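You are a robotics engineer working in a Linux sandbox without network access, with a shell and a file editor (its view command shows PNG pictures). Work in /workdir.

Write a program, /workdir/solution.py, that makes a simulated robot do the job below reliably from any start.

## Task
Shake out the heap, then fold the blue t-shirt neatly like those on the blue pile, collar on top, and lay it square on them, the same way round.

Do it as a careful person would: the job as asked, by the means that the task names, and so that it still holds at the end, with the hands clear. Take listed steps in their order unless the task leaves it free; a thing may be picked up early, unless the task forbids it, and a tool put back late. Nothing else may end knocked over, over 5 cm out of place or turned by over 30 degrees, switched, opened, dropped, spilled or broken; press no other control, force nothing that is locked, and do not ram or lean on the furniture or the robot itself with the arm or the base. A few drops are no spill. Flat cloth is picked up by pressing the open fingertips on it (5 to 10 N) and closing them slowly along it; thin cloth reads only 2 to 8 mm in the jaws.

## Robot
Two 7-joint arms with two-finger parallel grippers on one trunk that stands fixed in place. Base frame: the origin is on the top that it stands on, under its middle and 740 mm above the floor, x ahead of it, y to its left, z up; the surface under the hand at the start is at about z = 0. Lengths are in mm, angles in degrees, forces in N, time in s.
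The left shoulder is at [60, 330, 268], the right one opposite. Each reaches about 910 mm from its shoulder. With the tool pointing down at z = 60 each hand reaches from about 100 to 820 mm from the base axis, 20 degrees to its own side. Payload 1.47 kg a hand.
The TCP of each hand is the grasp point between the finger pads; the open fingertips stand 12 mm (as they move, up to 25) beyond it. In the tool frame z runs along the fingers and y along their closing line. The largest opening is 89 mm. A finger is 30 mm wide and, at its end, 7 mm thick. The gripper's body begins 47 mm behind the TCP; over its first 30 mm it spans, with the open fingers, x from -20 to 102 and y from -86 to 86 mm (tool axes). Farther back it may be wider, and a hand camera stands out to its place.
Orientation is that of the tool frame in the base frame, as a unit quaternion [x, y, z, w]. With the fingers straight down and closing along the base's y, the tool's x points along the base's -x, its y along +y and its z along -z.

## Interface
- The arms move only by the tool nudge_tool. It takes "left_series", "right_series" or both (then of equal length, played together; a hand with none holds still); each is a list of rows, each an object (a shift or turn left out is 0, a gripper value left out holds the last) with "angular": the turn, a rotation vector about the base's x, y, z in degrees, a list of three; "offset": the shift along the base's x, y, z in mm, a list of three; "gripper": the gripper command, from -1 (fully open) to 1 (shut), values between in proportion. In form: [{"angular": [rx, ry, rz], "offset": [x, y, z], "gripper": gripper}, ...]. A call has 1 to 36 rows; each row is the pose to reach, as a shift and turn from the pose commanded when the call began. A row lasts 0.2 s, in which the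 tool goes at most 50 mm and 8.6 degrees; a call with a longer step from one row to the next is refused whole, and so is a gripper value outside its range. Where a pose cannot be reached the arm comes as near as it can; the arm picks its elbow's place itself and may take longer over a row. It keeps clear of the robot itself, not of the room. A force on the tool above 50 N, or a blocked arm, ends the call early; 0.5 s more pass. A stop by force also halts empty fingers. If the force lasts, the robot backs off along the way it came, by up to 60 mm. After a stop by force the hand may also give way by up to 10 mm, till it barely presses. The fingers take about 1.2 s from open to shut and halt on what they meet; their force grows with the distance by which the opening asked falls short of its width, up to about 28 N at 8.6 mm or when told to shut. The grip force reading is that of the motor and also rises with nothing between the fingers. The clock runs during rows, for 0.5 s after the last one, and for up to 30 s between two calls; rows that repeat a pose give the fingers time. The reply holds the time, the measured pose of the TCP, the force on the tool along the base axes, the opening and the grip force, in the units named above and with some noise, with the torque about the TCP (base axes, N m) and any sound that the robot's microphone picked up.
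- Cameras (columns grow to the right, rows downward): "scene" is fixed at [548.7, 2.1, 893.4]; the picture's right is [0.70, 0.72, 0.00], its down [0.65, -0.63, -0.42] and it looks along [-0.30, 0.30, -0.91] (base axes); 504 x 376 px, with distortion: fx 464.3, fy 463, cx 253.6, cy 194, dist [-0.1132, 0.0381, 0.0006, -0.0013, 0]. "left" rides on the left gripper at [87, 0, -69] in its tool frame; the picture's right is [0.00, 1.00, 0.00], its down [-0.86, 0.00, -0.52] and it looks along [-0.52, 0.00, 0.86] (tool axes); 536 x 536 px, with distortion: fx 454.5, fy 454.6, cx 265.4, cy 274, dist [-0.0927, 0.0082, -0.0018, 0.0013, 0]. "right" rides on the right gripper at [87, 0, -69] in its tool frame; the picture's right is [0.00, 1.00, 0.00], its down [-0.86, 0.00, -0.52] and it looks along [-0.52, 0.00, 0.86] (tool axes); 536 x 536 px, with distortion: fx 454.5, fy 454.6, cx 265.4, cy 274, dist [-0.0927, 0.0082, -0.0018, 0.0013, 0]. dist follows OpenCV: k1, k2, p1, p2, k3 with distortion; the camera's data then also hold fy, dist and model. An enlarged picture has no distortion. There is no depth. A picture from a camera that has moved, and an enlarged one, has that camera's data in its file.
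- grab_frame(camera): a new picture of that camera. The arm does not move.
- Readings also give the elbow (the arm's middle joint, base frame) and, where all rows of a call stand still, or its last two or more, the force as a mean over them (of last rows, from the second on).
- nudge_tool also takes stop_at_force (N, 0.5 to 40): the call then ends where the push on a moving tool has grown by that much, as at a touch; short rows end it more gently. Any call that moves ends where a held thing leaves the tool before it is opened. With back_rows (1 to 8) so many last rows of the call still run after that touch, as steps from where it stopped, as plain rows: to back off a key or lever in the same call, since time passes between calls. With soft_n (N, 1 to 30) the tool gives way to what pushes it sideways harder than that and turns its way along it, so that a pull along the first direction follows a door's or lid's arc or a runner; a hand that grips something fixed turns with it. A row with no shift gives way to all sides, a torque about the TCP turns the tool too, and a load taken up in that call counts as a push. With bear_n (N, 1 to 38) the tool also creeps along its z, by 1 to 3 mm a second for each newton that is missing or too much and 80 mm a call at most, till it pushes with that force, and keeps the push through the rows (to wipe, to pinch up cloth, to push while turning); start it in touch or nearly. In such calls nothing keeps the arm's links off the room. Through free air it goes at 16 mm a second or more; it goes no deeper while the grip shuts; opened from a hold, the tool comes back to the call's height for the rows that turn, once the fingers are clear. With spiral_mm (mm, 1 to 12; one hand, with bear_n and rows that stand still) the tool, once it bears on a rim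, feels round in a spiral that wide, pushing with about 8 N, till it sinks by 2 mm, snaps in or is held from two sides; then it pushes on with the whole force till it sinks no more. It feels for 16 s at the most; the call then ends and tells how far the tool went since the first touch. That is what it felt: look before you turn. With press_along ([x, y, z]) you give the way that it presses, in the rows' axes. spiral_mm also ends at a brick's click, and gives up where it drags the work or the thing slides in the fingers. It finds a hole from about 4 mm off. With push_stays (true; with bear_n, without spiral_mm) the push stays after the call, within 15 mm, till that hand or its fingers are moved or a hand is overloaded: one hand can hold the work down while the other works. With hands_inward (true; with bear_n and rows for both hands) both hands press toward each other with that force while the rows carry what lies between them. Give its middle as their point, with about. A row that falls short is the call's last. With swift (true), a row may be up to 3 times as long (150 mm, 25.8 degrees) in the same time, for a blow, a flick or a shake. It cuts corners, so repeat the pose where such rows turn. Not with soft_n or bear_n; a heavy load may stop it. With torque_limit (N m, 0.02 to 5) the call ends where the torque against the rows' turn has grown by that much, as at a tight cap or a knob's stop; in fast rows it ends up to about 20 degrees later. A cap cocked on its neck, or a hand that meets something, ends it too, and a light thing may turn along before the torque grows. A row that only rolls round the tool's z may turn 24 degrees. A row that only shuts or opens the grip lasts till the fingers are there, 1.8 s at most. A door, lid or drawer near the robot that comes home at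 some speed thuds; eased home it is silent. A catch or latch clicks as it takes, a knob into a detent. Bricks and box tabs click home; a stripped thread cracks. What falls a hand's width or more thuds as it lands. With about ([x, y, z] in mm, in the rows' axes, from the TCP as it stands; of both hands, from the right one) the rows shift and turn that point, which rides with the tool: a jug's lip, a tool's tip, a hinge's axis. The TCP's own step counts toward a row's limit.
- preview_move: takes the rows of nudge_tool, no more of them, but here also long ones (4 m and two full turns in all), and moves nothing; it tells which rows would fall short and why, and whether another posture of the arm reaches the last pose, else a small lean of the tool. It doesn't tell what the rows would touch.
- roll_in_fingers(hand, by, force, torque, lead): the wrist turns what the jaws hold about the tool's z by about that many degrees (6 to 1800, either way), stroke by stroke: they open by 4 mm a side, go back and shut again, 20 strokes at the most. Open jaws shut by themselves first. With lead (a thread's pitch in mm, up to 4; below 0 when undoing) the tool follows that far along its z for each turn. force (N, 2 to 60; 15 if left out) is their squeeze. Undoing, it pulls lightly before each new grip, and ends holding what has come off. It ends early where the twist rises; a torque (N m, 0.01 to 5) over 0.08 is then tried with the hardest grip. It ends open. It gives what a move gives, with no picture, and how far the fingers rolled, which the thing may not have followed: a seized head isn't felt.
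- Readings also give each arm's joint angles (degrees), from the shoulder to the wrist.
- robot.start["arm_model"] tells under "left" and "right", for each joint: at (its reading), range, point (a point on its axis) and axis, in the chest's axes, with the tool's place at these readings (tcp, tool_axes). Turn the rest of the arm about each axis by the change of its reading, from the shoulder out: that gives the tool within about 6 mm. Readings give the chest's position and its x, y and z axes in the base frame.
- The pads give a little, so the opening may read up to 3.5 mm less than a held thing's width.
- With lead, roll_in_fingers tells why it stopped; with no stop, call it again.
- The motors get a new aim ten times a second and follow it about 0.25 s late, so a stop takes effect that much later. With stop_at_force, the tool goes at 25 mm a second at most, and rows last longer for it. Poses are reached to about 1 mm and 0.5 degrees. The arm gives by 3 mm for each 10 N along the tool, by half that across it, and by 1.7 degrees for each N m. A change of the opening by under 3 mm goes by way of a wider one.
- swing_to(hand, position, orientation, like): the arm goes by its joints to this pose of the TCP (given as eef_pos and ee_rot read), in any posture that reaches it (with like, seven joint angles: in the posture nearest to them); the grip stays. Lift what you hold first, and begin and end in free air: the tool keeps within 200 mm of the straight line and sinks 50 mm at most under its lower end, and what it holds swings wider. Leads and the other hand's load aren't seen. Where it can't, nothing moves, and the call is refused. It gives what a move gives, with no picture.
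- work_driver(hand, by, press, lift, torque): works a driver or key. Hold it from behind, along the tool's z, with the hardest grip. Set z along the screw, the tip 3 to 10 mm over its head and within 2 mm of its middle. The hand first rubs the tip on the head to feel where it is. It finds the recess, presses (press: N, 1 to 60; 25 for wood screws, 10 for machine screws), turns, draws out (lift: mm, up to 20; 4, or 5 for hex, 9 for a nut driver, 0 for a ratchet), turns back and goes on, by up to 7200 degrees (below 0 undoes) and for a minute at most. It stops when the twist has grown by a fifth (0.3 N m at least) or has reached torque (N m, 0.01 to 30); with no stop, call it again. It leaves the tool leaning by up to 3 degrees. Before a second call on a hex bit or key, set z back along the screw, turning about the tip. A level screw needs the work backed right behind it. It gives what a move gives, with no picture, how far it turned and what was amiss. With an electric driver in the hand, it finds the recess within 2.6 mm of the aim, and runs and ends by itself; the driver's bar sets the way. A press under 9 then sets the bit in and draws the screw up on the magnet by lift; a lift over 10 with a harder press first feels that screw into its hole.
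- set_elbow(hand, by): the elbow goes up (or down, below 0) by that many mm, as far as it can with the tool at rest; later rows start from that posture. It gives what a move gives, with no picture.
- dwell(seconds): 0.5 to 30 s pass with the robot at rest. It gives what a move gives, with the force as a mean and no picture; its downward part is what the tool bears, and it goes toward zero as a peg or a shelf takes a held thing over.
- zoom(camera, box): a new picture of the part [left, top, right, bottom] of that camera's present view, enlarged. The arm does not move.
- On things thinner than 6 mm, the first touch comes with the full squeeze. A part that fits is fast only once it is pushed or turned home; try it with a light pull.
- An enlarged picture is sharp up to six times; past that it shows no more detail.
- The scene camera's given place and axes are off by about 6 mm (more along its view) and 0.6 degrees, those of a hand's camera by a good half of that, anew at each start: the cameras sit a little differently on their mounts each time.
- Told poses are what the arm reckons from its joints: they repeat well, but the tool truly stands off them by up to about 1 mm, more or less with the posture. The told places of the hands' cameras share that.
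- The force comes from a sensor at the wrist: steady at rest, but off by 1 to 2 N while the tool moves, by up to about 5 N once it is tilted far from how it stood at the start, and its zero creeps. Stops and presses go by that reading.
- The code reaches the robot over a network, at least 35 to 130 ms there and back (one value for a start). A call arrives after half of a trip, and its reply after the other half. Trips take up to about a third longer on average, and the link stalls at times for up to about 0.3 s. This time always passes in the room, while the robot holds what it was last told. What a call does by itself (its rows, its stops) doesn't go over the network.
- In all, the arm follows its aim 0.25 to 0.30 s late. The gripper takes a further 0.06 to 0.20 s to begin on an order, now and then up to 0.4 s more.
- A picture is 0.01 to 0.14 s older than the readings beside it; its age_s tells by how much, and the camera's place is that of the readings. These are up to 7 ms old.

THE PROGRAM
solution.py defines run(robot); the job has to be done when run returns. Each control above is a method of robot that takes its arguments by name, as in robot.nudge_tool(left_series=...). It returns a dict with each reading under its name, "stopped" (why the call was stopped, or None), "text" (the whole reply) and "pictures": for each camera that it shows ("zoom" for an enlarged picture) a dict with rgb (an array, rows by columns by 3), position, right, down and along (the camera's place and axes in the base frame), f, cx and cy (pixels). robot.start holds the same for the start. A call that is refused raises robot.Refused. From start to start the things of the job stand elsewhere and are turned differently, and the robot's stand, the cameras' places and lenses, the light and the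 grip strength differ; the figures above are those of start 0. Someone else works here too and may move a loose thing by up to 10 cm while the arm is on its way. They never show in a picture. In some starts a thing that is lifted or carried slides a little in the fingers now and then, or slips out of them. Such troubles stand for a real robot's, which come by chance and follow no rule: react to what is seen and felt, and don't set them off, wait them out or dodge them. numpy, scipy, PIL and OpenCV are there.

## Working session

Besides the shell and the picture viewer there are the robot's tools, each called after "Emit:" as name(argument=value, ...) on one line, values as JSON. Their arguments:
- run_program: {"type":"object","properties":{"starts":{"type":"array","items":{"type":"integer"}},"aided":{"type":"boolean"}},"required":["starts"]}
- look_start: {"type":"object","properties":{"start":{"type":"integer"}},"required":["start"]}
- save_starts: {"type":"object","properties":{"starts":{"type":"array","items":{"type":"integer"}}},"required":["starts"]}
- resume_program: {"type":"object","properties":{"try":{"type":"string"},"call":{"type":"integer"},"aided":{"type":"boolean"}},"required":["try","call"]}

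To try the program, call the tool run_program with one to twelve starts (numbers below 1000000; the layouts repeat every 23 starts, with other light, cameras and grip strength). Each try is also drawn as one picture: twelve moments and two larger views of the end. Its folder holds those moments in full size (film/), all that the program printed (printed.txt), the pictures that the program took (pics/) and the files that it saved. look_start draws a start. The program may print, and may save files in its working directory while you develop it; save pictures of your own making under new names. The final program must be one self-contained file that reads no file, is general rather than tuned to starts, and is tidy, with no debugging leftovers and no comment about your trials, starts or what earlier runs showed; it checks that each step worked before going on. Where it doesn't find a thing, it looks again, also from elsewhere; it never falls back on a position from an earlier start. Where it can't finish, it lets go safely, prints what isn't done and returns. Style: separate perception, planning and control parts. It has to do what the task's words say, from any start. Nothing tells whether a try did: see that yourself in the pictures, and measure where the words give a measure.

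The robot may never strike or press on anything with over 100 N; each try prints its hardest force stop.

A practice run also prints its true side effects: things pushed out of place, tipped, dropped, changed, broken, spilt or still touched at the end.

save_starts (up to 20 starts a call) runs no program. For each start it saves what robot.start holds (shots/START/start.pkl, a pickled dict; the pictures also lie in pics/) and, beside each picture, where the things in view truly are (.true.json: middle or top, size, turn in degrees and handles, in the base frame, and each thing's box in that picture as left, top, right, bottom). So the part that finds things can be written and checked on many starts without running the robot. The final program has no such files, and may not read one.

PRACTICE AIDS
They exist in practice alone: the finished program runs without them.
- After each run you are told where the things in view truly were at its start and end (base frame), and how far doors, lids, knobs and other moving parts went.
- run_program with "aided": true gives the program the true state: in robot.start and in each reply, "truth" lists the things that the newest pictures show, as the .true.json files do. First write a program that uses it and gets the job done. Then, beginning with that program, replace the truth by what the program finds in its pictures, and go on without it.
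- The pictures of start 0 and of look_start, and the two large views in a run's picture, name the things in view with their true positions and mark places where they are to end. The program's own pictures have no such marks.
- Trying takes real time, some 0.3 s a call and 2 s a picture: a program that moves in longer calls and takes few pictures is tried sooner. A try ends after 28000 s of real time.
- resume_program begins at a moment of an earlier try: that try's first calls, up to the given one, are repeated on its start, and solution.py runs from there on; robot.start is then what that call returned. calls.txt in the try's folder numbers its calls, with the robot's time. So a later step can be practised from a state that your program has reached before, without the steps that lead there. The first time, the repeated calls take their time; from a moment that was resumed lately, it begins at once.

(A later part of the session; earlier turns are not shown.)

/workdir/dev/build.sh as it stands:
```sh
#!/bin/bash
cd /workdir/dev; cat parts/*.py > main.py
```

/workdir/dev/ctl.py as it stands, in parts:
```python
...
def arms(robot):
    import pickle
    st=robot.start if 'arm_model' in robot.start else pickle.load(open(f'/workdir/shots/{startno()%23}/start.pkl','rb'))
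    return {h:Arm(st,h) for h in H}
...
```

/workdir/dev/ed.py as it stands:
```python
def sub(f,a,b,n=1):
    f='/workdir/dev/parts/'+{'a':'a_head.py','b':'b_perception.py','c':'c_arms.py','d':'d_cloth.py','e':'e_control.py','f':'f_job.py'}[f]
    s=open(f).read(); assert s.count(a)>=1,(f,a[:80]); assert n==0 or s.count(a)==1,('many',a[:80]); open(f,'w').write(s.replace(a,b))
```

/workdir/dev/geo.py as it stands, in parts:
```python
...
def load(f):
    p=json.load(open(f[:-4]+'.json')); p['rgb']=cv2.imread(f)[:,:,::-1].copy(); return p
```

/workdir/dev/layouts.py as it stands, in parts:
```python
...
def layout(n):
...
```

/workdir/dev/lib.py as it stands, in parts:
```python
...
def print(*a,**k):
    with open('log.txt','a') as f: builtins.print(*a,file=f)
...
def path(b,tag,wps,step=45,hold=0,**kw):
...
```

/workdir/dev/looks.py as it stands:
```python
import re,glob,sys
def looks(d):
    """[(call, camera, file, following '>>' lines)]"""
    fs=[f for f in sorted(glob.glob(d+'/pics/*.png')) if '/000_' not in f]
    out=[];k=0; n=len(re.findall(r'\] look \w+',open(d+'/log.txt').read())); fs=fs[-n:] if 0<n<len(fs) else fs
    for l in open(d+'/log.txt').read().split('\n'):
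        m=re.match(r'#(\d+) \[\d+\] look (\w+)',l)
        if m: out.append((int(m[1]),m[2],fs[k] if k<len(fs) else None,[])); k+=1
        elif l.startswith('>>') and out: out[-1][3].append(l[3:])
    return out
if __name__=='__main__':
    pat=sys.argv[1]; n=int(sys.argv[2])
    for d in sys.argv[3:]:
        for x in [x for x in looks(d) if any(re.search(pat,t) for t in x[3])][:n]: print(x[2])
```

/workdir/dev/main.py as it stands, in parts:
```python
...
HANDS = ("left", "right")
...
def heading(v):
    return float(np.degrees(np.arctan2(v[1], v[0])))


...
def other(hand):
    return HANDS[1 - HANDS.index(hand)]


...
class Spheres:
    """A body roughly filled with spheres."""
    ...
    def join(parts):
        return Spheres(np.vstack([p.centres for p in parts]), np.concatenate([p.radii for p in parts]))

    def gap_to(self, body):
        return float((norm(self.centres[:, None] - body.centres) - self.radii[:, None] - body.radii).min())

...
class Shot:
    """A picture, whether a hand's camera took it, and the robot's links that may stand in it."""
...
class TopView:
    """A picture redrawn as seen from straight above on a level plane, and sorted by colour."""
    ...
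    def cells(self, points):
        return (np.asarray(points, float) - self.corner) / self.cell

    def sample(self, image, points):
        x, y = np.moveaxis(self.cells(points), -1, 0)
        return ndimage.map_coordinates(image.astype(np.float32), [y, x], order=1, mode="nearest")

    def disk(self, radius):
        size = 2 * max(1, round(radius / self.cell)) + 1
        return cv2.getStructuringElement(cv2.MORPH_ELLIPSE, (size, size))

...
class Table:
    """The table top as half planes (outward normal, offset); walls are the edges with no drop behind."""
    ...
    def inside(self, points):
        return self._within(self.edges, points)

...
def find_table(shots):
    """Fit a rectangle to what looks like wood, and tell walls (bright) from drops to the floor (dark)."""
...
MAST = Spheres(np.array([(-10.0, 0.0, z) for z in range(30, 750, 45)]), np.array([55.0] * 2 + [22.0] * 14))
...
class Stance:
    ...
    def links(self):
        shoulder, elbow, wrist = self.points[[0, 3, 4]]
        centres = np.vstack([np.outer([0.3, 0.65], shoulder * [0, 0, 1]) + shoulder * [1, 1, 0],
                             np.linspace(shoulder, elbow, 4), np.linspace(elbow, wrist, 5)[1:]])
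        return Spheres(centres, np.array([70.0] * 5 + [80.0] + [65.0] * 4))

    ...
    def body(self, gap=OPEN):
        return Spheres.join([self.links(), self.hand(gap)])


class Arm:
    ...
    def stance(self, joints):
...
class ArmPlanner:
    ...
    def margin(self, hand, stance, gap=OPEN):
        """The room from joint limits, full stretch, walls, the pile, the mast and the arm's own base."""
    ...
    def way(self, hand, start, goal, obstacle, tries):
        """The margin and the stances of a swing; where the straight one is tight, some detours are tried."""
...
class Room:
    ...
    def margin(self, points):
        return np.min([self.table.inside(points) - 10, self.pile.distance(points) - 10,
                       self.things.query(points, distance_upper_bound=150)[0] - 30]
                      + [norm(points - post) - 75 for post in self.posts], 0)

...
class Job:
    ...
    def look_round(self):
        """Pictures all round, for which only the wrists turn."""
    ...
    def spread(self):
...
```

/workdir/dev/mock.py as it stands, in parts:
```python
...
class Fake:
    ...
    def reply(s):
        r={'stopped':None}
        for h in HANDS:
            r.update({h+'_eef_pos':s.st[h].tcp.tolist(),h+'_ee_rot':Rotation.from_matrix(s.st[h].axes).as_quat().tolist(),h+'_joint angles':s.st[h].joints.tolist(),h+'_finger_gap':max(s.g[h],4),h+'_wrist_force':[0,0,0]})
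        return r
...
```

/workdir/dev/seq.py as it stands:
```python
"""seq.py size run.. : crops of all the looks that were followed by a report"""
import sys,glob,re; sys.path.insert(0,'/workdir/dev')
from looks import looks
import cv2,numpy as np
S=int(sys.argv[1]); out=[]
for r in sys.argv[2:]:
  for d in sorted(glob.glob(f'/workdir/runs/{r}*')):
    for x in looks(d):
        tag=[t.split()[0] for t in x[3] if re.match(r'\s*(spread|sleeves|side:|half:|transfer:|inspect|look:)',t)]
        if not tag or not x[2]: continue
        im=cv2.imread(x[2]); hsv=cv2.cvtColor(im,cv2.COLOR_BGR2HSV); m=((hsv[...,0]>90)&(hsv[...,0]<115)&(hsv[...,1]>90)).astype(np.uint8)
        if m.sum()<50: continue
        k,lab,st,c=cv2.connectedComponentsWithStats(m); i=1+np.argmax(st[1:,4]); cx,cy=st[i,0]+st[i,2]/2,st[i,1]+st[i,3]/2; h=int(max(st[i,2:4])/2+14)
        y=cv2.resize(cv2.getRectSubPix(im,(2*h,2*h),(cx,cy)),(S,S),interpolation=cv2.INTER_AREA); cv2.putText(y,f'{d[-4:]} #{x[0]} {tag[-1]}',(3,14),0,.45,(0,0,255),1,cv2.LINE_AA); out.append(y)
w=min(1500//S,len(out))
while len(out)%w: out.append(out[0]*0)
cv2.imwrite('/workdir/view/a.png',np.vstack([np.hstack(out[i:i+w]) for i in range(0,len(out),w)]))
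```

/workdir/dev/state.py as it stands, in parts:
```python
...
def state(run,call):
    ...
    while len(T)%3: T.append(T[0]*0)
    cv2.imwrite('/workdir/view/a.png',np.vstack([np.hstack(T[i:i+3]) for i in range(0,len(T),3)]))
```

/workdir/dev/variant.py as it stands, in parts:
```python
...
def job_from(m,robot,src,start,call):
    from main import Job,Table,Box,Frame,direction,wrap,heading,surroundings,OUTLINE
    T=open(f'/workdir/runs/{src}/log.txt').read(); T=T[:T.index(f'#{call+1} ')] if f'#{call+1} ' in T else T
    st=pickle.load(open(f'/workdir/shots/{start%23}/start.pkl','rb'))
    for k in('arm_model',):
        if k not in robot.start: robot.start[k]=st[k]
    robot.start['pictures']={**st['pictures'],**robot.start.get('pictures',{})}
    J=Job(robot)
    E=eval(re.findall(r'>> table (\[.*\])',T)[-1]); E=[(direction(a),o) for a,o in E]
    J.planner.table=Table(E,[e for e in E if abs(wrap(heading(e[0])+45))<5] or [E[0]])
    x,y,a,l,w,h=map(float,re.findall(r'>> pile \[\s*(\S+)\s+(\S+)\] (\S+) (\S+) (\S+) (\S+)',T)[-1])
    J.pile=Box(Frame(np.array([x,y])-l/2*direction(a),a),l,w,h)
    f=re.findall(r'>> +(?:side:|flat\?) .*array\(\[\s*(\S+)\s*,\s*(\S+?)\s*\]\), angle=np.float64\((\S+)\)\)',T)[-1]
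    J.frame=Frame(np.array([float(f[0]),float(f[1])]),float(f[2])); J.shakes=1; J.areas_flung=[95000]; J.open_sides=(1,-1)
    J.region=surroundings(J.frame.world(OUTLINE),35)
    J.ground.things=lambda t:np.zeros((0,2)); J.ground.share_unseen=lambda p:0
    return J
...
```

```bash
cd /workdir/dev; cat > surveys.py <<'EOF'
"""all recorded first surveys as Shots"""
from layouts import *; from geo import load; from looks import looks; import re,os
def survey(d):
    G=open(d+'/log.txt').read(); L=looks(d)[:7]
    if len(L)<7 or '>> table' not in G or [x[0] for x in L]!=[1,2,3,5,7,9,11]: return None
    J=[np.array(eval(x),float) for x in re.findall(r' [lr] dq\d+ (\[.*?\])',G)[:4]]
    n=int(d.split('start')[1])%23; st,pl,pile,heap=layout(n); out=[]
    for (c,cam,f,_),(a,b) in zip(L,[(0,2),(0,2),(0,2),(0,2),(1,2),(1,2),(1,3)]):
        S={'left':pl.arms['left'].stance(J[a]),'right':pl.arms['right'].stance(J[b])}
        k=Spheres.join([MAST]+[s.links() if h==cam else s.body(89) for h,s in S.items()]); out.append(Shot(load(f),cam!='scene',Spheres(k.centres,k.radii+5)))
    return n,out,pl,pile
def allsurveys():
    for d in sorted(glob.glob('/workdir/runs/03[5-9]_*')+glob.glob('/workdir/runs/0[4-9]*_*')):
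        s=os.path.exists(d+'/log.txt') and survey(d)
        if s: yield (d[-4:],)+s
EOF
cat > t_w2.py <<'EOF'
from surveys import *
rows=[]
for name,n,shots,pl,pile in allsurveys():
    tb=find_table(shots); views=[TopView(s,(250,0),1000,cell=8.) for s in shots]; xy=views[0].xy; E=tb.edges; out=[]
    for i,(nn,o) in enumerate(E):
        b=xy@nn-o; ins=Table(E[:i]+E[i+1:],[]).inside(xy)>0; strip=(b>15)&(b<90)&ins
        sh=np.concatenate([v.brightness[strip&v.seen] for v in views])
        if len(sh)<300: continue
        loc=[];wm=[]
        for v in views:
            m=strip&v.seen
            if not m.any(): continue
            q=xy[m]-np.outer(b[m]+35,nn); ok=v.sample(v.wood,q)>.9; loc.append(v.brightness[m][ok]/v.sample(v.brightness,q)[ok]); wm.append(v.warmth[m])
        loc=np.concatenate(loc); wall=nn@pl.table.walls[0][0]>.9
        rows.append((wall,name,round(heading(nn)),round(o),len(sh),round(float(np.median(sh)),2),len(loc),*np.percentile(loc if len(loc) else [0],[25,50,75]).round(2).tolist(),round(float(np.median(np.concatenate(wm))),2)))
pickle.dump(rows,open('/tmp/rows.pkl','wb'))
for w in (True,False):
    R=sorted([r for r in rows if r[0]==w],key=lambda r:r[8]*(1 if w else -1)); print('wall' if w else 'drop',len(R))
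    for r in R[:12]: print('  ',r[1:])
    print('  global',sorted([r[5] for r in R],reverse=not w)[:12])
EOF
time python3 t_w2.py
```

```text
wall 72
   ('2451', -45, 552, 1826, 0.95, 1751, 0.8, 0.82, 0.87, -0.23)
   ('2461', -45, 546, 1554, 0.95, 1533, 0.82, 0.83, 0.92, -0.24)
   ('2462', -45, 546, 1590, 0.99, 1569, 0.83, 0.84, 0.9, -0.26)
   ('2400', -45, 552, 1194, 0.93, 1194, 0.82, 0.85, 0.96, -0.27)
   ('2481', -45, 546, 1194, 0.93, 1173, 0.81, 0.85, 0.91, -0.25)
   ('2513', -45, 546, 1321, 0.93, 1303, 0.83, 0.85, 0.94, -0.27)
   ('2469', -46, 540, 1338, 0.96, 1324, 0.85, 0.86, 0.9, -0.29)
   ('2459', -45, 552, 2252, 0.95, 2238, 0.83, 0.87, 0.94, -0.28)
   ('2467', -45, 546, 1481, 0.91, 1467, 0.84, 0.87, 0.94, -0.25)
   ('2490', -45, 552, 1212, 0.98, 1212, 0.82, 0.87, 0.97, -0.25)
   ('2507', -47, 540, 2402, 0.9, 2095, 0.8, 0.87, 0.99, -0.28)
   ('2514', -45, 546, 1626, 0.95, 1617, 0.86, 0.87, 0.91, -0.25)
  global [0.79, 0.8, 0.85, 0.85, 0.88, 0.88, 0.89, 0.9, 0.9, 0.91, 0.91, 0.91]
drop 141
   ('2515', 134, 186, 947, 0.82, 440, 0.62, 0.83, 0.99, -0.39)
   ('2508', 46, 750, 1379, 0.76, 1199, 0.53, 0.78, 0.83, -0.3)
   ('2423', 44, 654, 1872, 0.73, 1615, 0.65, 0.7, 0.84, -0.35)
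   ('2423', 134, 234, 1368, 0.75, 758, 0.57, 0.66, 0.75, -0.38)
   ('2503', 45, 948, 865, 0.65, 865, 0.53, 0.66, 0.77, -0.3)
   ('2452', 45, 750, 1176, 0.71, 1120, 0.54, 0.65, 0.84, -0.36)
   ('2452', 135, 246, 1041, 0.73, 484, 0.58, 0.64, 0.67, -0.38)
   ('2445', 134, 270, 1364, 0.73, 772, 0.56, 0.63, 0.66, -0.39)
   ('2473', 44, 756, 1661, 0.7, 1513, 0.58, 0.63, 0.73, -0.34)
   ('2508', 136, 240, 572, 0.68, 398, 0.59, 0.63, 0.66, -0.43)
   ('2435', 45, 744, 1180, 0.71, 1145, 0.53, 0.62, 0.85, -0.36)
   ('2445', 44, 750, 1814, 0.71, 1581, 0.58, 0.62, 0.76, -0.36)
  global [0.82, 0.76, 0.75, 0.73, 0.73, 0.73, 0.71, 0.71, 0.71, 0.71, 0.7, 0.7]
real	0m39.844s
user	0m37.318s
sys	0m1.881s
```

```bash
cd /workdir/dev; cat > t_w3.py <<'EOF'
from surveys import *
T=[]
for r in sys.argv[1:]:
    n,shots,pl,pile=survey(glob.glob('/workdir/runs/*start'+r)[-1]); tb=find_table(shots)
    vs=[TopView(s,(250,0),1000,cell=8.) for s in shots]
    sc=[np.where(v.seen & ~v.blue & (v.brightness > 0.22), np.clip((v.warmth + 0.15) / 0.05, -1, 1), np.nan) for v in vs]
    for v,s in zip(vs,sc):
        for im in (np.where(v.seen[...,None],v.rgb,0).astype(np.uint8)[:,:,::-1].copy(), np.repeat(np.where(np.isnan(s),128,128+127*np.nan_to_num(s)).astype(np.uint8)[...,None],3,2)):
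            im=cv2.resize(im,(500,500),interpolation=cv2.INTER_NEAREST)
            for nn,o in tb.edges:
                p=[(2*v.cells(nn*o+k*np.array([-nn[1],nn[0]]))).astype(int) for k in(-1500,1500)]; cv2.line(im,tuple(p[0]),tuple(p[1]),(0,0,255),1)
            T.append(im[::-1][10:380,100:470])
while len(T)%4: T.append(T[0]*0)
cv2.imwrite('/workdir/view/a.png',np.vstack([np.hstack(T[i:i+4]) for i in range(0,len(T),4)]))
EOF
python3 t_w3.py 2515
```

```text
(no output)
```

View /workdir/view/a.png

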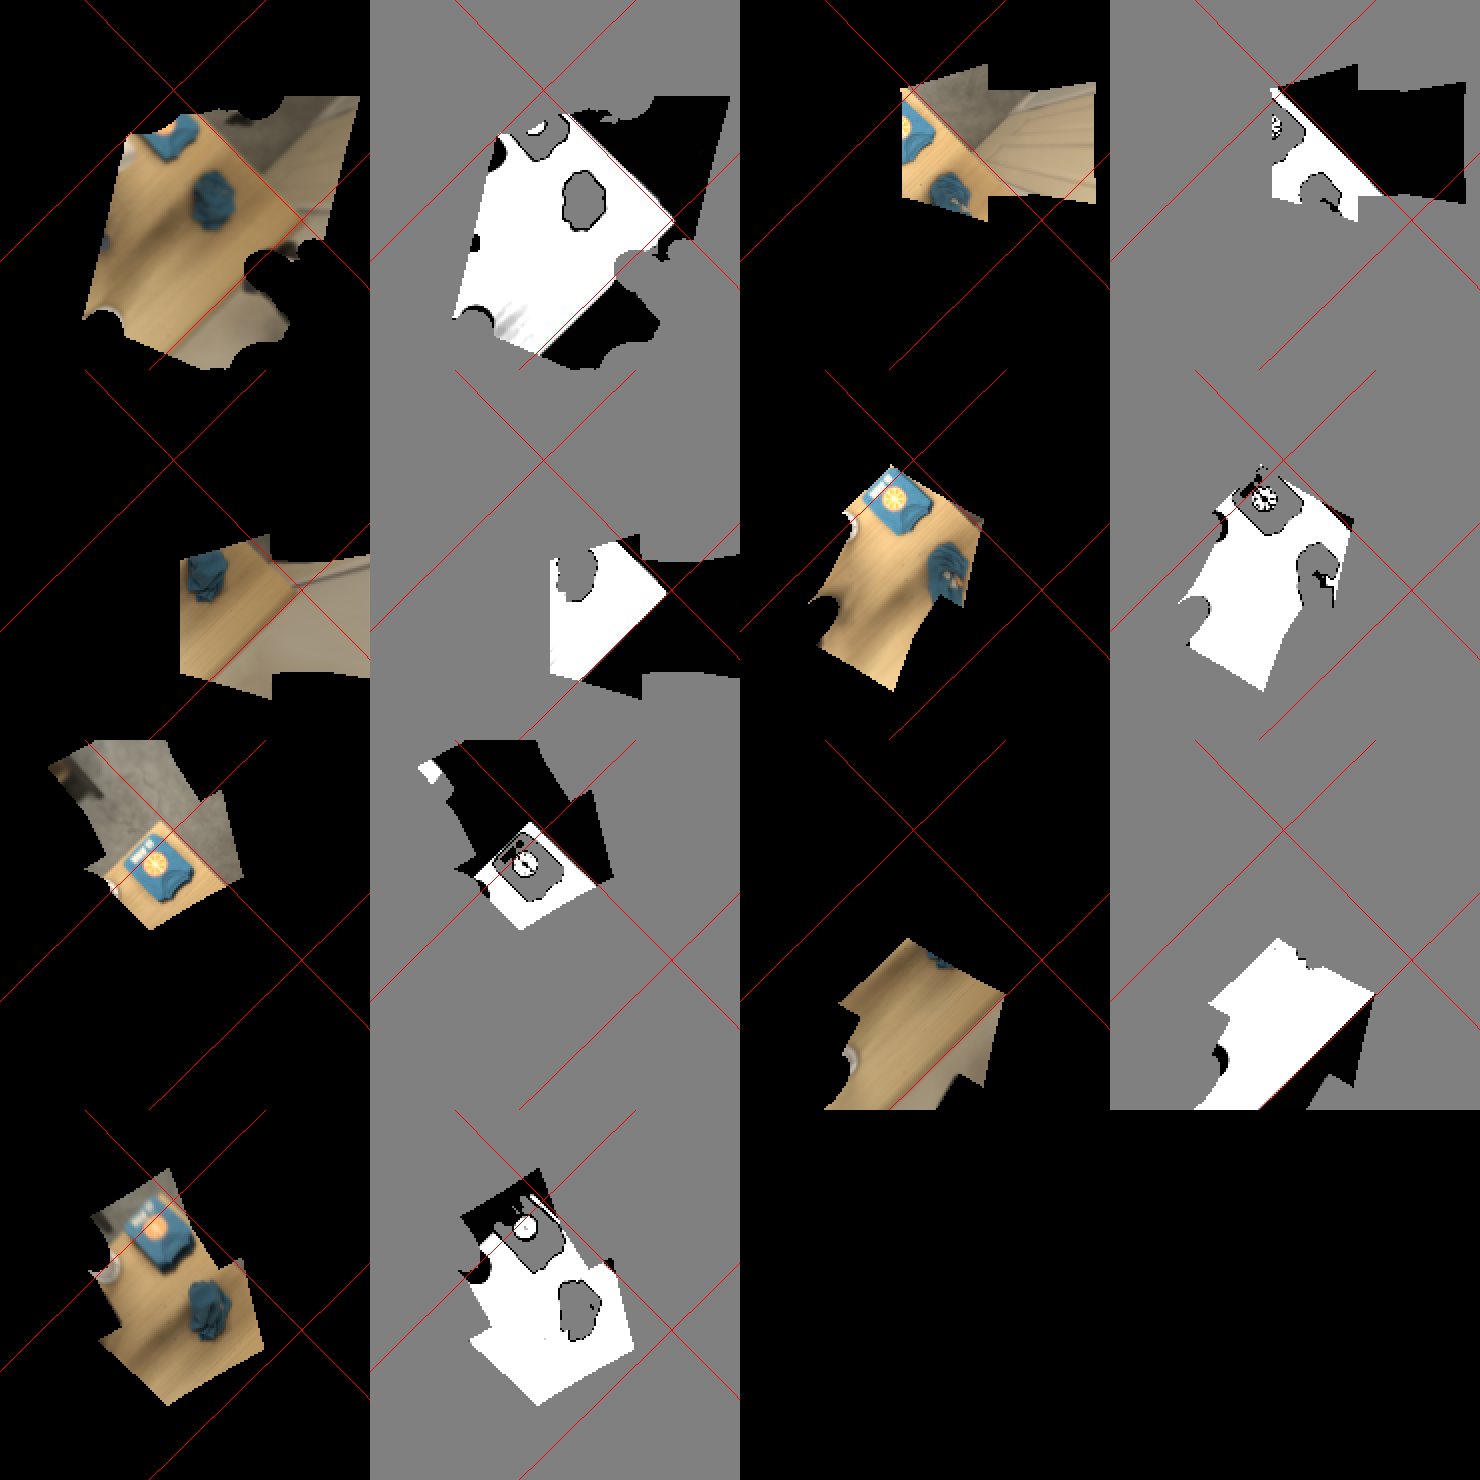

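```bash
cd /workdir/dev; cat > /tmp/x.py <<'EOF'
from ed import sub
sub('b','''    """Fit a rectangle to what looks like wood, and tell walls (bright) from drops to the floor (dark)."""
    views = [TopView(shot, (250, 0), 1000, cell=8.0) for shot in shots]
    scores = [np.where(v.seen & ~v.blue & (v.brightness > 0.22), np.clip((v.warmth + 0.15) / 0.05, -1, 1), np.nan)
              for v in views]
''','''    """Fit a rectangle to what looks like wood, and tell which of its edges are walls."""
    def woodiness(view):
        cloth = cv2.dilate(cv2.morphologyEx(view.blue.astype(np.uint8), cv2.MORPH_CLOSE, view.disk(56)), view.disk(16))
        judged = view.seen & (view.brightness > 0.22) & (view.wood | (cloth == 0))
        return np.where(judged, np.clip((view.warmth + 0.15) / 0.05, -1, 1), np.nan)

    views = [TopView(shot, (250, 0), 1000, cell=8.0) for shot in shots]
    scores = [woodiness(view) for view in views]
''')
sub('b','''    walls = []
    for i, (normal, offset) in enumerate(edges):
        beyond = views[0].xy @ normal - offset
        strip = (beyond > 15) & (beyond < 90) & (Table(edges[:i] + edges[i + 1:], []).inside(views[0].xy) > 0)
        shades = np.concatenate([v.brightness[strip & v.seen] for v in views])
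        if len(shades) > 300 and np.median(shades) > 0.76:
            walls.append((normal, offset))
    return Table(edges, walls)
''','''    return Table(edges, [edge for edge in edges if is_wall(views, *edge)])


def is_wall(views, normal, offset):
    """A wall is all about as bright as the wood before it; beyond a free edge the darker floor shows."""
    shades = []
    for view in views:
        beyond = view.xy @ normal - offset
        strip = view.seen & (beyond > 20) & (beyond < 110)
        before = view.xy[strip] - np.outer(beyond[strip] + 35, normal)
        on_wood = view.sample(view.wood, before) > 0.9
        shades += list(view.brightness[strip][on_wood] / view.sample(view.brightness, before)[on_wood])
    print("  wall?", round(heading(normal)), len(shades), np.percentile(shades or [0], [10, 25, 50]).round(2))  # dbg
    return len(shades) > 200 and np.percentile(shades, 20) > 0.72
''')
sub('f','''        allowed = self.planner.table.inside(view.xy) > -20
''','''        allowed = self.planner.table.inside(view.xy) > (-80 if with_pile else -20)
''')
sub('f','''        self.pile = None
        shots = self.look_round()
        self.planner.table = find_table(shots)
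''','''        self.pile = None
        shots = self.look_round()
        self.survey_shots += shots
        self.planner.table = find_table(self.survey_shots[:35])
''')
sub('f','''        self.areas_flung = []
        self.open_sides = ()''','''        self.survey_shots, self.areas_flung = [], []
        self.open_sides = ()''')
EOF
PYTHONPATH=. python3 /tmp/x.py && ./build.sh; cat > t_w2.py <<'EOF'
from surveys import *; import main,builtins
rows=[]
for name,n,shots,pl,pile in allsurveys():
    got=[]; main.print=lambda *a:got.append(a[1:]); tb=find_table(shots)
    for (nn,o),g in zip(tb.edges,got):
        wall=nn@pl.table.walls[0][0]>.9
        if g[1]>100 or wall: rows.append((wall,name,g[0],round(o),g[1],*g[2].tolist()))
    err=[(round(heading(nn)),round(o-min(pl.table.edges,key=lambda e:-e[0]@nn)[1])) for nn,o in tb.edges if o<1400]
    bad=[e for e in err if abs(e[1])>(45 if e[0]//10==4 else 14) and abs(e[0]+135)>5]
    if bad or len(tb.walls)!=1 or tb.walls[0][0]@pl.table.walls[0][0]<.9: builtins.print(name,n,bad,len(tb.walls))
for w in (True,False):
    R=sorted([r for r in rows if r[0]==w],key=lambda r:r[6]*(1 if w else -1)); builtins.print('wall' if w else 'drop',len(R),'min n',min(r[4] for r in R))
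    for r in R[:10]: builtins.print('  ',r[1:])
EOF
python3 t_w2.py
```

```text
2398 6 [(46, -46)] 1
2400 8 [(45, -55)] 1
2401 9 [(45, 52)] 1
2417 2 [(135, 24)] 1
2421 6 [(45, -46)] 1
2423 8 [(44, -55)] 1
2424 9 [(46, 46)] 1
2427 12 [(46, 60)] 1
2445 7 [(134, 24)] 1
2451 13 [(45, -48)] 1
2457 19 [(135, 18)] 1
2464 3 [(135, -330)] 1
2467 6 [(45, -46)] 1
2469 8 [(44, -55)] 1
2470 9 [(46, 46)] 1
2473 12 [(44, 48)] 1
2487 3 [(134, -162)] 1
2490 6 [(44, -46), (134, 30)] 1
2492 8 [(44, -55)] 1
2493 9 [(46, 52)] 1
2495 11 [(134, 18)] 1
2507 0 [(134, 18)] 1
2513 6 [(45, -46)] 1
2516 9 [(45, 46)] 1
wall 72 min n 443
   ('2451', -45, 552, 1959, 0.78, 0.8, 0.82)
   ('2507', -47, 540, 2410, 0.75, 0.8, 0.89)
   ('2400', -45, 552, 1442, 0.81, 0.82, 0.9)
   ('2426', -45, 552, 896, 0.81, 0.82, 0.92)
   ('2461', -45, 546, 1654, 0.8, 0.82, 0.83)
   ('2462', -45, 546, 1827, 0.81, 0.82, 0.85)
   ('2481', -45, 546, 1361, 0.8, 0.82, 0.86)
   ('2490', -45, 552, 1401, 0.81, 0.82, 0.89)
   ('2459', -45, 552, 2518, 0.79, 0.83, 0.88)
   ('2513', -45, 546, 1405, 0.82, 0.83, 0.86)
drop 141 min n 204
   ('2423', 44, 654, 1889, 0.59, 0.65, 0.7)
   ('2452', 135, 246, 555, 0.44, 0.59, 0.64)
   ('2473', 44, 756, 1718, 0.54, 0.59, 0.64)
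   ('2508', 136, 240, 424, 0.54, 0.59, 0.63)
   ('2445', 44, 750, 1837, 0.52, 0.58, 0.62)
   ('2415', 135, 240, 535, 0.54, 0.57, 0.59)
   ('2416', 135, 252, 728, 0.54, 0.57, 0.59)
   ('2467', 135, 252, 970, 0.47, 0.57, 0.61)
   ('2498', 135, 252, 618, 0.54, 0.57, 0.59)
   ('2415', 45, 750, 1498, 0.5, 0.56, 0.62)
```

```bash
cd /workdir/dev; sed -i 's/np.percentile(shades, 20) > 0.72/np.percentile(shades, 20) > 0.71/' parts/b_perception.py; cd ../runs/046_start2517; n=$(grep -n 'no free way' log.txt | head -1 | cut -d: -f1); sed -n "$((n-40)),$((n+25))p" log.txt | cut -c1-200 | grep -v 'plan () ()'
```

```text
#121 [1688] look left
>> spread: area 88 hem 278 print True
>>   plan ('left', 'right') (180, 0) -52
>>   plan ('left', 'right') (180, 0) -52
>>   plan ('left', 'right') (0, 0) -90
>>   plan ('left', 'right') (0, 0) -90
>>   plan ('left', 'right') (180, 0) -57
>>   plan ('left', 'right') (180, 0) -57
>>   plan ('left', 'right') (180, 0) -14
>>   plan ('left', 'right') (180, 0) -14
>>   plan ('left', 'right') (180, 0) -73
>>   plan ('left', 'right') (180, 0) -73
>>   plan ('left', 'right') (0, 0) -48
>>   plan ('left', 'right') (0, 0) -48
>>   plan ('left', 'right') (180, 0) -52
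>>   plan ('left', 'right') (180, 0) -52
>>   plan ('left', 'right') (0, 0) -103
>>   plan ('left', 'right') (0, 0) -103
>>   plan ('left', 'right') (180, 0) -70
>>   plan ('left', 'right') (180, 0) -70
>>   plan ('left',) (180,) 81
#122 [1704] t=251.8 nudge 1  l[462, 84, 554] g33.7 F0 r[259, 16, 240] g29.9 F1 
>> Setback: the arms have no free way to the next step
#123 [1709] t=255.7 swing   l[579, 330, 240] g33.7 F0 r[259, 16, 240] g29.9 F1 l dq2 [1, 9, -1, 103, 0, 67, 0] 
#124 [1712] t=258.8 swing   l[579, 330, 240] g33.7 F0 r[494, 27, 375] g29.9 F2 r dq1 [38, -6, 1, 112, 0, 43, 0] 
#125 [1713] t=260.6 nudge 1  l[579, 330, 240] g33.7 F1 r[494, 27, 375] g88.4 F1 
#126 [1714] look right
>> spread: area 89 hem 282 print True
>>   plan ('left', 'right') (180, 0) -54
>>   plan ('left', 'right') (180, 0) -54
>>   plan ('left', 'right') (0, 0) -91
>>   plan ('left', 'right') (0, 0) -91
>>   plan ('left', 'right') (180, 0) -61
>>   plan ('left', 'right') (180, 0) -61
>>   plan ('left', 'right') (180, 0) -17
>>   plan ('left', 'right') (180, 0) -17
>>   plan ('left', 'right') (180, 0) -74
>>   plan ('left', 'right') (180, 0) -74
>>   plan ('left', 'right') (0, 0) -50
>>   plan ('left', 'right') (0, 0) -50
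>>   plan ('left', 'right') (180, 0) -58
>>   plan ('left', 'right') (180, 0) -58
>>   plan ('left', 'right') (0, 0) -102
>>   plan ('left', 'right') (0, 0) -102
>>   plan ('left', 'right') (180, 0) -73
>>   plan ('left', 'right') (180, 0) -73
```

```bash
cd /workdir/dev; python3 seq.py 210 046_start2510 046_start2533 046_start2516 046_start2517 046_start2515; grep -E '^>>' ../runs/046_start2510/log.txt | grep -v pinch | awk '{ if ($2=="plan") {printf "%s ", $NF} else {printf "\n%s  ", $0} }' | sed 's/-999/x/g; s/Frame(origin=array//; s/np.float64//g' | cut -c1-330
```

```text
>> table [(44, 462), (-136, 336), (134, 1494), (-47, 858)] 1  
>> pile [ 624. -214.] 35.0 216 178 46  
>> places 0 [([595.0, -202.0], (195.0), 12), ([94.0, -405.0], (22.5), -1), ([245.0, -277.0], (52.5), -23)] [0.0, 0.0]  
>> spread: area 28 hem None print True  x x x x x x x x x x x x x x x x -29 x -29 x x x x x x x x x -48 x -51 x -9 x -13 x -13 -8 10 
>> spread: area 49 hem None print True  20 
>> spread: area 83 hem 304 print False  -23 2 -66 -66 -36 15 
>> spread: area 94 hem 309 print True  
>>   flat? length 386 misfit 13.3 ([ 309.33523382, -244.98142384]), angle=(55.37290435436421))  x x x x x x x x -95 -95 x x x x -94 -91 x x -32 14 
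>> spread: area 95 hem 308 print True  
>>   flat? length 396 misfit 12.0 ([ 322.49824413, -254.75544609]), angle=(59.59831393156037))  x x -74 x -45 x x x -76 x -44 x x x -85 x -53 x x x x x -87 -70 x x -74 x -38 -116 x x x x -67 -61 x x x x -97 -97 x x -62 x -46 -102 x x -84 x -37 -116 99 
>> spread: area 97 hem 296 print True  
>>   flat? length 381 misfit 11.2 ([ 275.14446434, -194.44241798]), angle=(52.70352802446632))  x x -62 x -35 x x x -58 x -46 x x x -66 x -52 x x x -85 x -64 x x x -63 x -35 -108 x x -88 x -51 x x x -111 x -111 x x x -59 x -46 -113 x x -67 x -52 -138 23 
>> spread: area 99 hem 303 print True  
>>   flat? length 391 misfit 10.2 ([ 314.87997716, -265.738643  ]), angle=(59.50364011364809))  x x x x x x x x -99 -96 x x x x -99 -94 x x -27 14 
>> spread: area 97 hem 308 print True  
>>   flat? length 393 misfit 11.7 ([ 309.45719801, -250.17877621]), angle=(57.813368078977646))  x x -68 x -37 x x x -60 x -45 x x x -79 x -31 x x x -89 x -65 x x x -68 x -37 -110 x x -92 x -56 x x x -102 x -88 x x x -60 x -45 -119 x x -79 x -31 -127 58 
>> spread: area 96 hem 309 print False  
>>   flat? length 400 misfit 13.7 ([ 312.29862689, -182.9072148 ]), angle=(65.47463582704313))  x x x x -40 -108 x x x x -45 -92 x x x x -52 -116 x x x x -84 x x x x x -40 -107 x x x x -68 x x x x x -113 x x x x x -45 -111 x x x x -52 -129 29 
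>> spread: area 97 hem 296 print False  
>>   flat? length 400 misfit 11.6 ([ 360.73495521, -245.07167174]), angle=(72.52544238888026))  x x x x -31 -100 x -34 x x -140 -13 -17 -104 -30 -118 -14 -92 -25 x -62 x -13 -82 -122 -57 x x -104 -29 12 
>> spread: area 76 hem None print True  x -57 x -122 x -57 x -59 x -56 x -56 -22 x -60 x -13 -72 x -39 x x x -13 x -61 x -123 x -61 x -46 x -127 x -46 x -57 x -57 x -57 x -57 x -117 x -57 x -61 x -61 x -61 x -46 x -46 x -46 x -61 x -124 x -68 x -46 x -121 x -46 38 
>> spread: area 102 hem 316 print True  x x x x x x -48 -48 x x -48 -48 -48 -48 x x x x -14 14 
>> spread: area 94 hem 308 print True  
>>   flat? length 383 misfit 13.5 ([ 300.77657714, -240.99369942]), angle=(54.504802771275536))  x x -69 x -39 x x x -60 x -46 x x x -78 x -55 x x x -96 x -55 x x x -69 x -39 -107 x x -94 x -46 x x x -93 x -93 x x x -60 x -46 -114 x x -78 x -55 -131 57 
```

View /workdir/view/a.png

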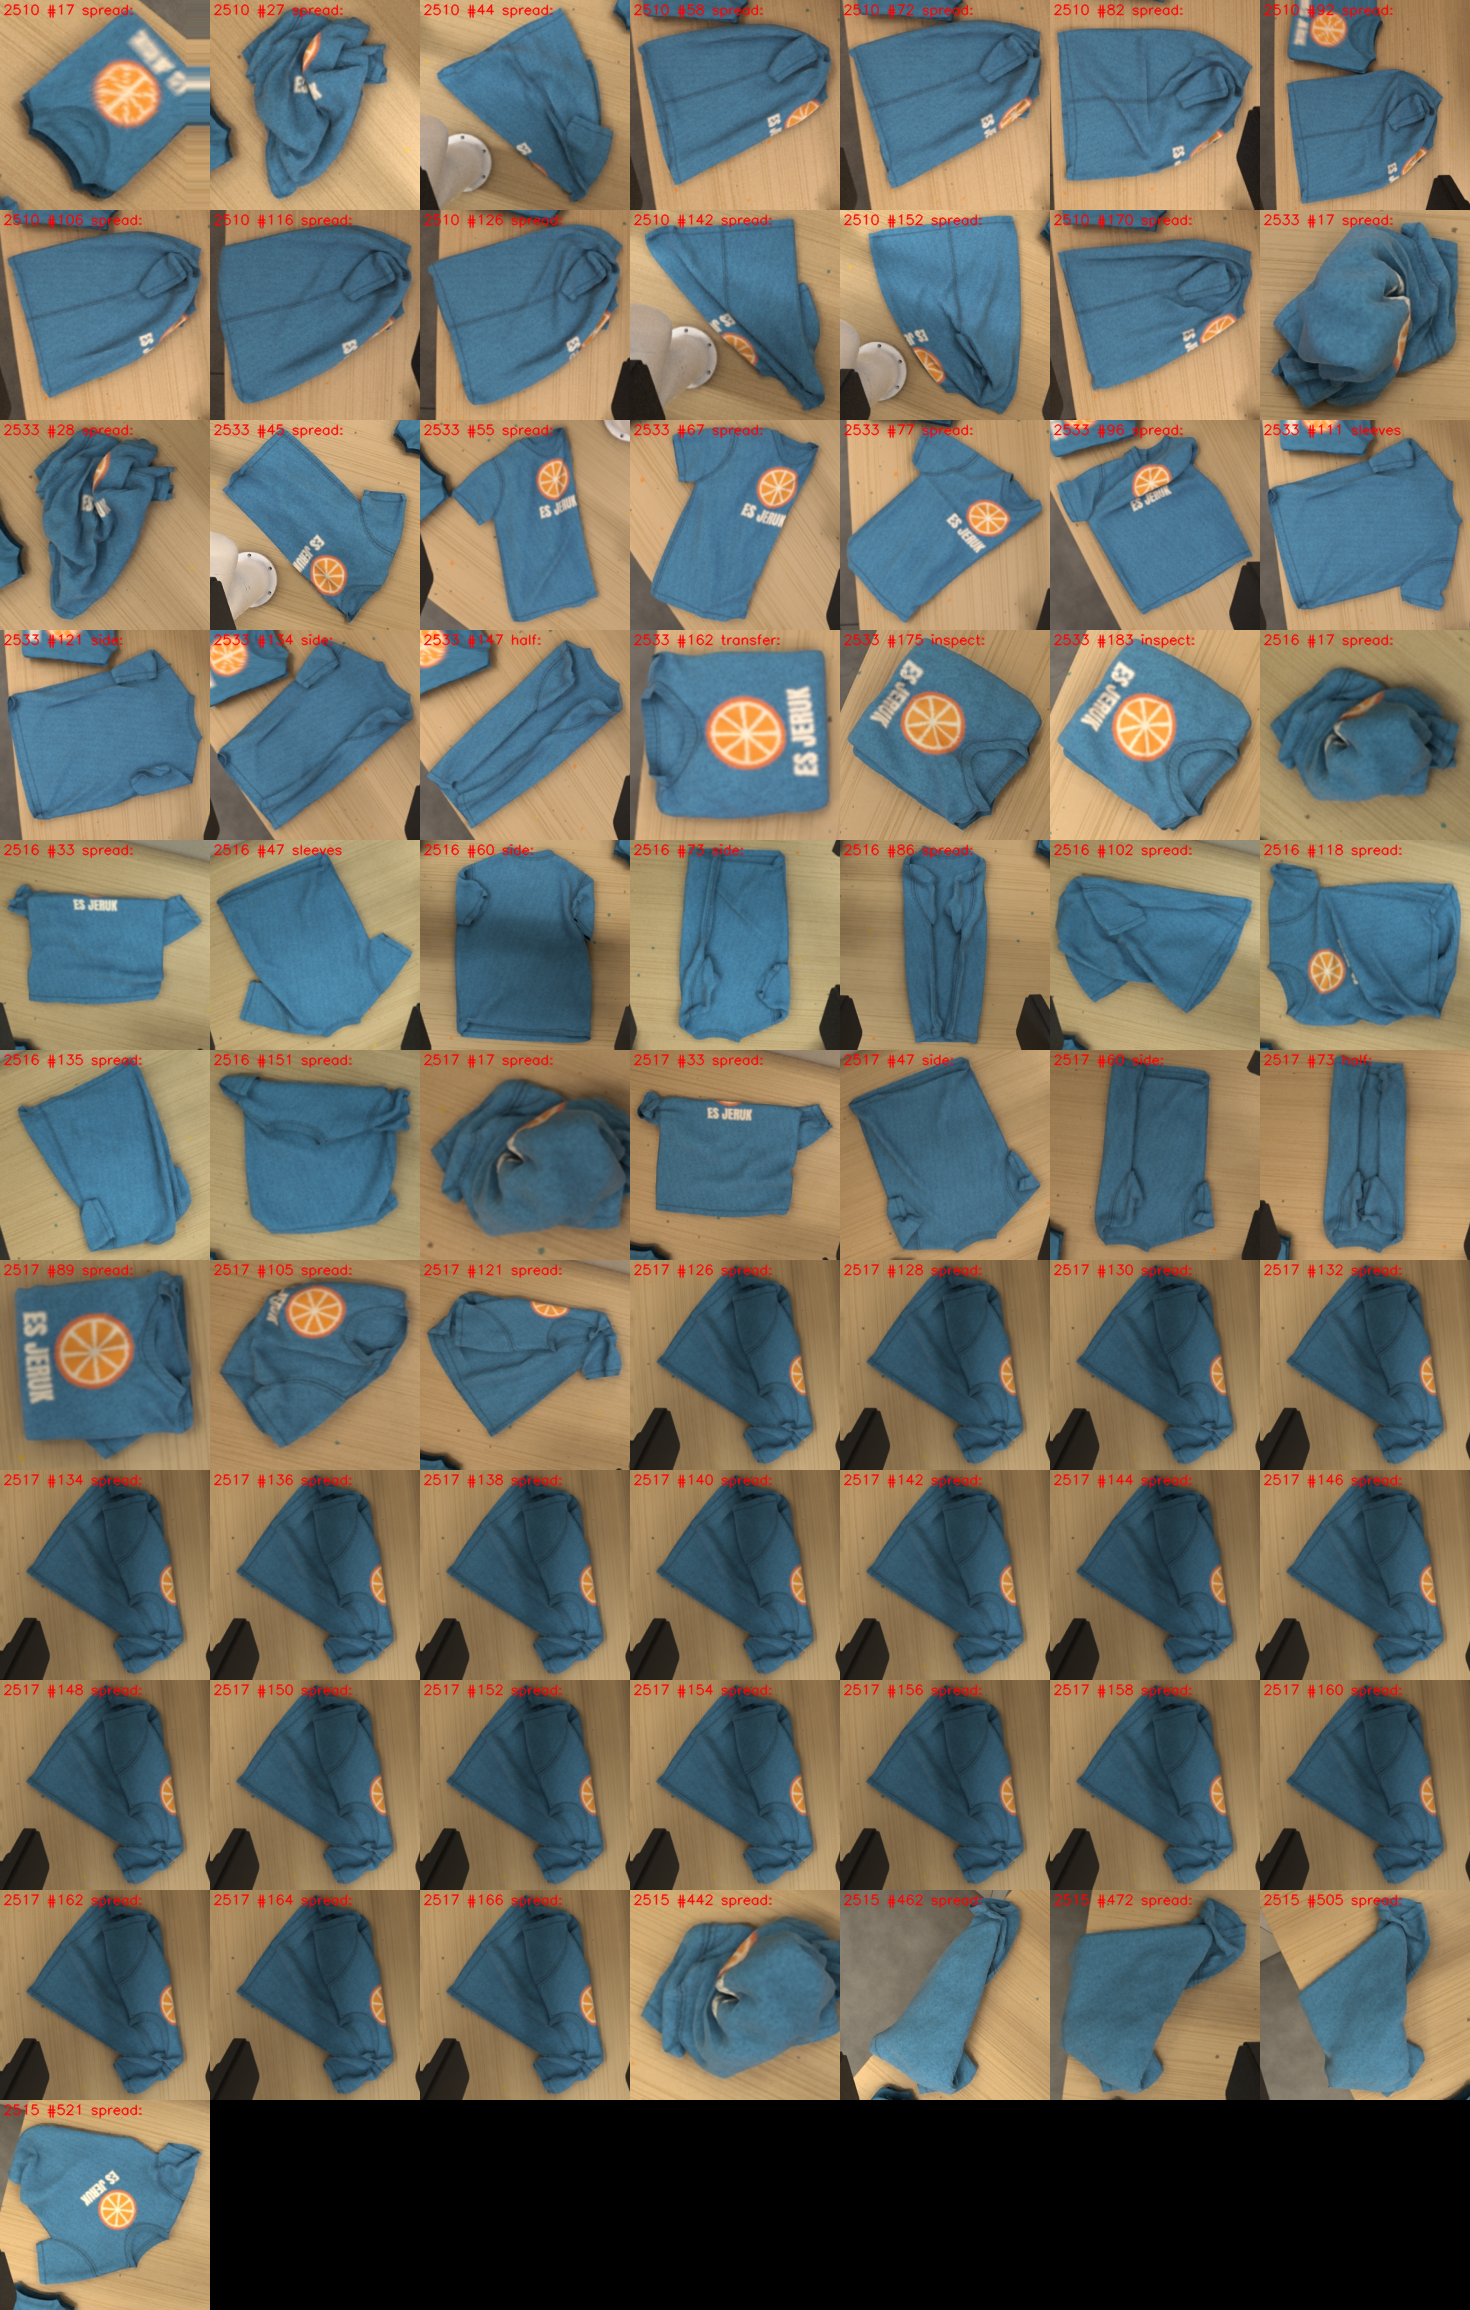

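```bash
cd /workdir/dev; ./build.sh; cat > t_r3.py <<'EOF'
from state import *
R,J=state('046_start2517',126); main.print=lambda *a:None
for h,j in (('left',[1,9,-1,103,0,67,0]),('right',[38,-6,1,112,0,43,0])): R.st[h]=J.planner.arms[h].stance(np.array(j,float))
J.hands.reading=R.reply(); P=J.planner; orr=P.route
def route(st,goals):
    for h in HANDS: print(h,st[h].joints.round(),'->',goals[h].joints.round(),goals[h].tcp.round(),'margin',round(P.margin(h,goals[h])))
    print('gap goals',goals['left'].body(34).gap_to(goals['right'].body(34)),'L goal vs R now',goals['left'].body(34).gap_to(st['right'].body(34)),'R goal vs L now',goals['right'].body(34).gap_to(st['left'].body(34)))
    for h in HANDS:
        for o,n in ((st,'now'),(goals,'goal')): print(h,n,P.way(h,st[h],goals[h],o[other(h)].body(60),60)[0])
    return orr(st,goals)
P.route=route
J.spread()
EOF
python3 t_r3.py 2>&1 | tail -14
```

```text
  File "/workdir/dev/main.py", line 1611, in grasp
    self.set_out(plan, [grip.gap for grip in grips])
    ~~~~~~~~~~~~^^^^^^^^^^^^^^^^^^^^^^^^^^^^^^^^^^^^
  File "/workdir/dev/main.py", line 1606, in set_out
    self.hands.travel(goals)
    ~~~~~~~~~~~~~~~~~^^^^^^^
  File "/workdir/dev/main.py", line 1367, in travel
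    for hand, goal in self.planner.route(stances, goals):
                      ~~~~~~~~~~~~~~~~~~^^^^^^^^^^^^^^^^
  File "/workdir/dev/t_r3.py", line 10, in route
    return orr(st,goals)
  File "/workdir/dev/main.py", line 805, in route
    raise Setback("the arms have no free way to the next step")
main.Setback: the arms have no free way to the next step
```

```bash
cd /workdir/dev; python3 t_r3.py 2>&1 | head -8
```

```text
left [  1.   9.  -1. 103.   0.  67.   0.] -> [ 54.  12.   0. 112.   0.  56. -22.] [361. -90. 169.] margin 126
right [ 38.  -6.   1. 112.   0.  43.   0.] -> [120.   9.   0. 104.   0.  67.   0.] [-200.  120.  240.] margin 11
gap goals 201.20701651340266 L goal vs R now 16.37064625516848 R goal vs L now 201.87699857967146
left now -12.59692520999365
left goal 45.416422289968494
right now -55.55167565237854
right goal -46.18308126508423
Traceback (most recent call last):
```

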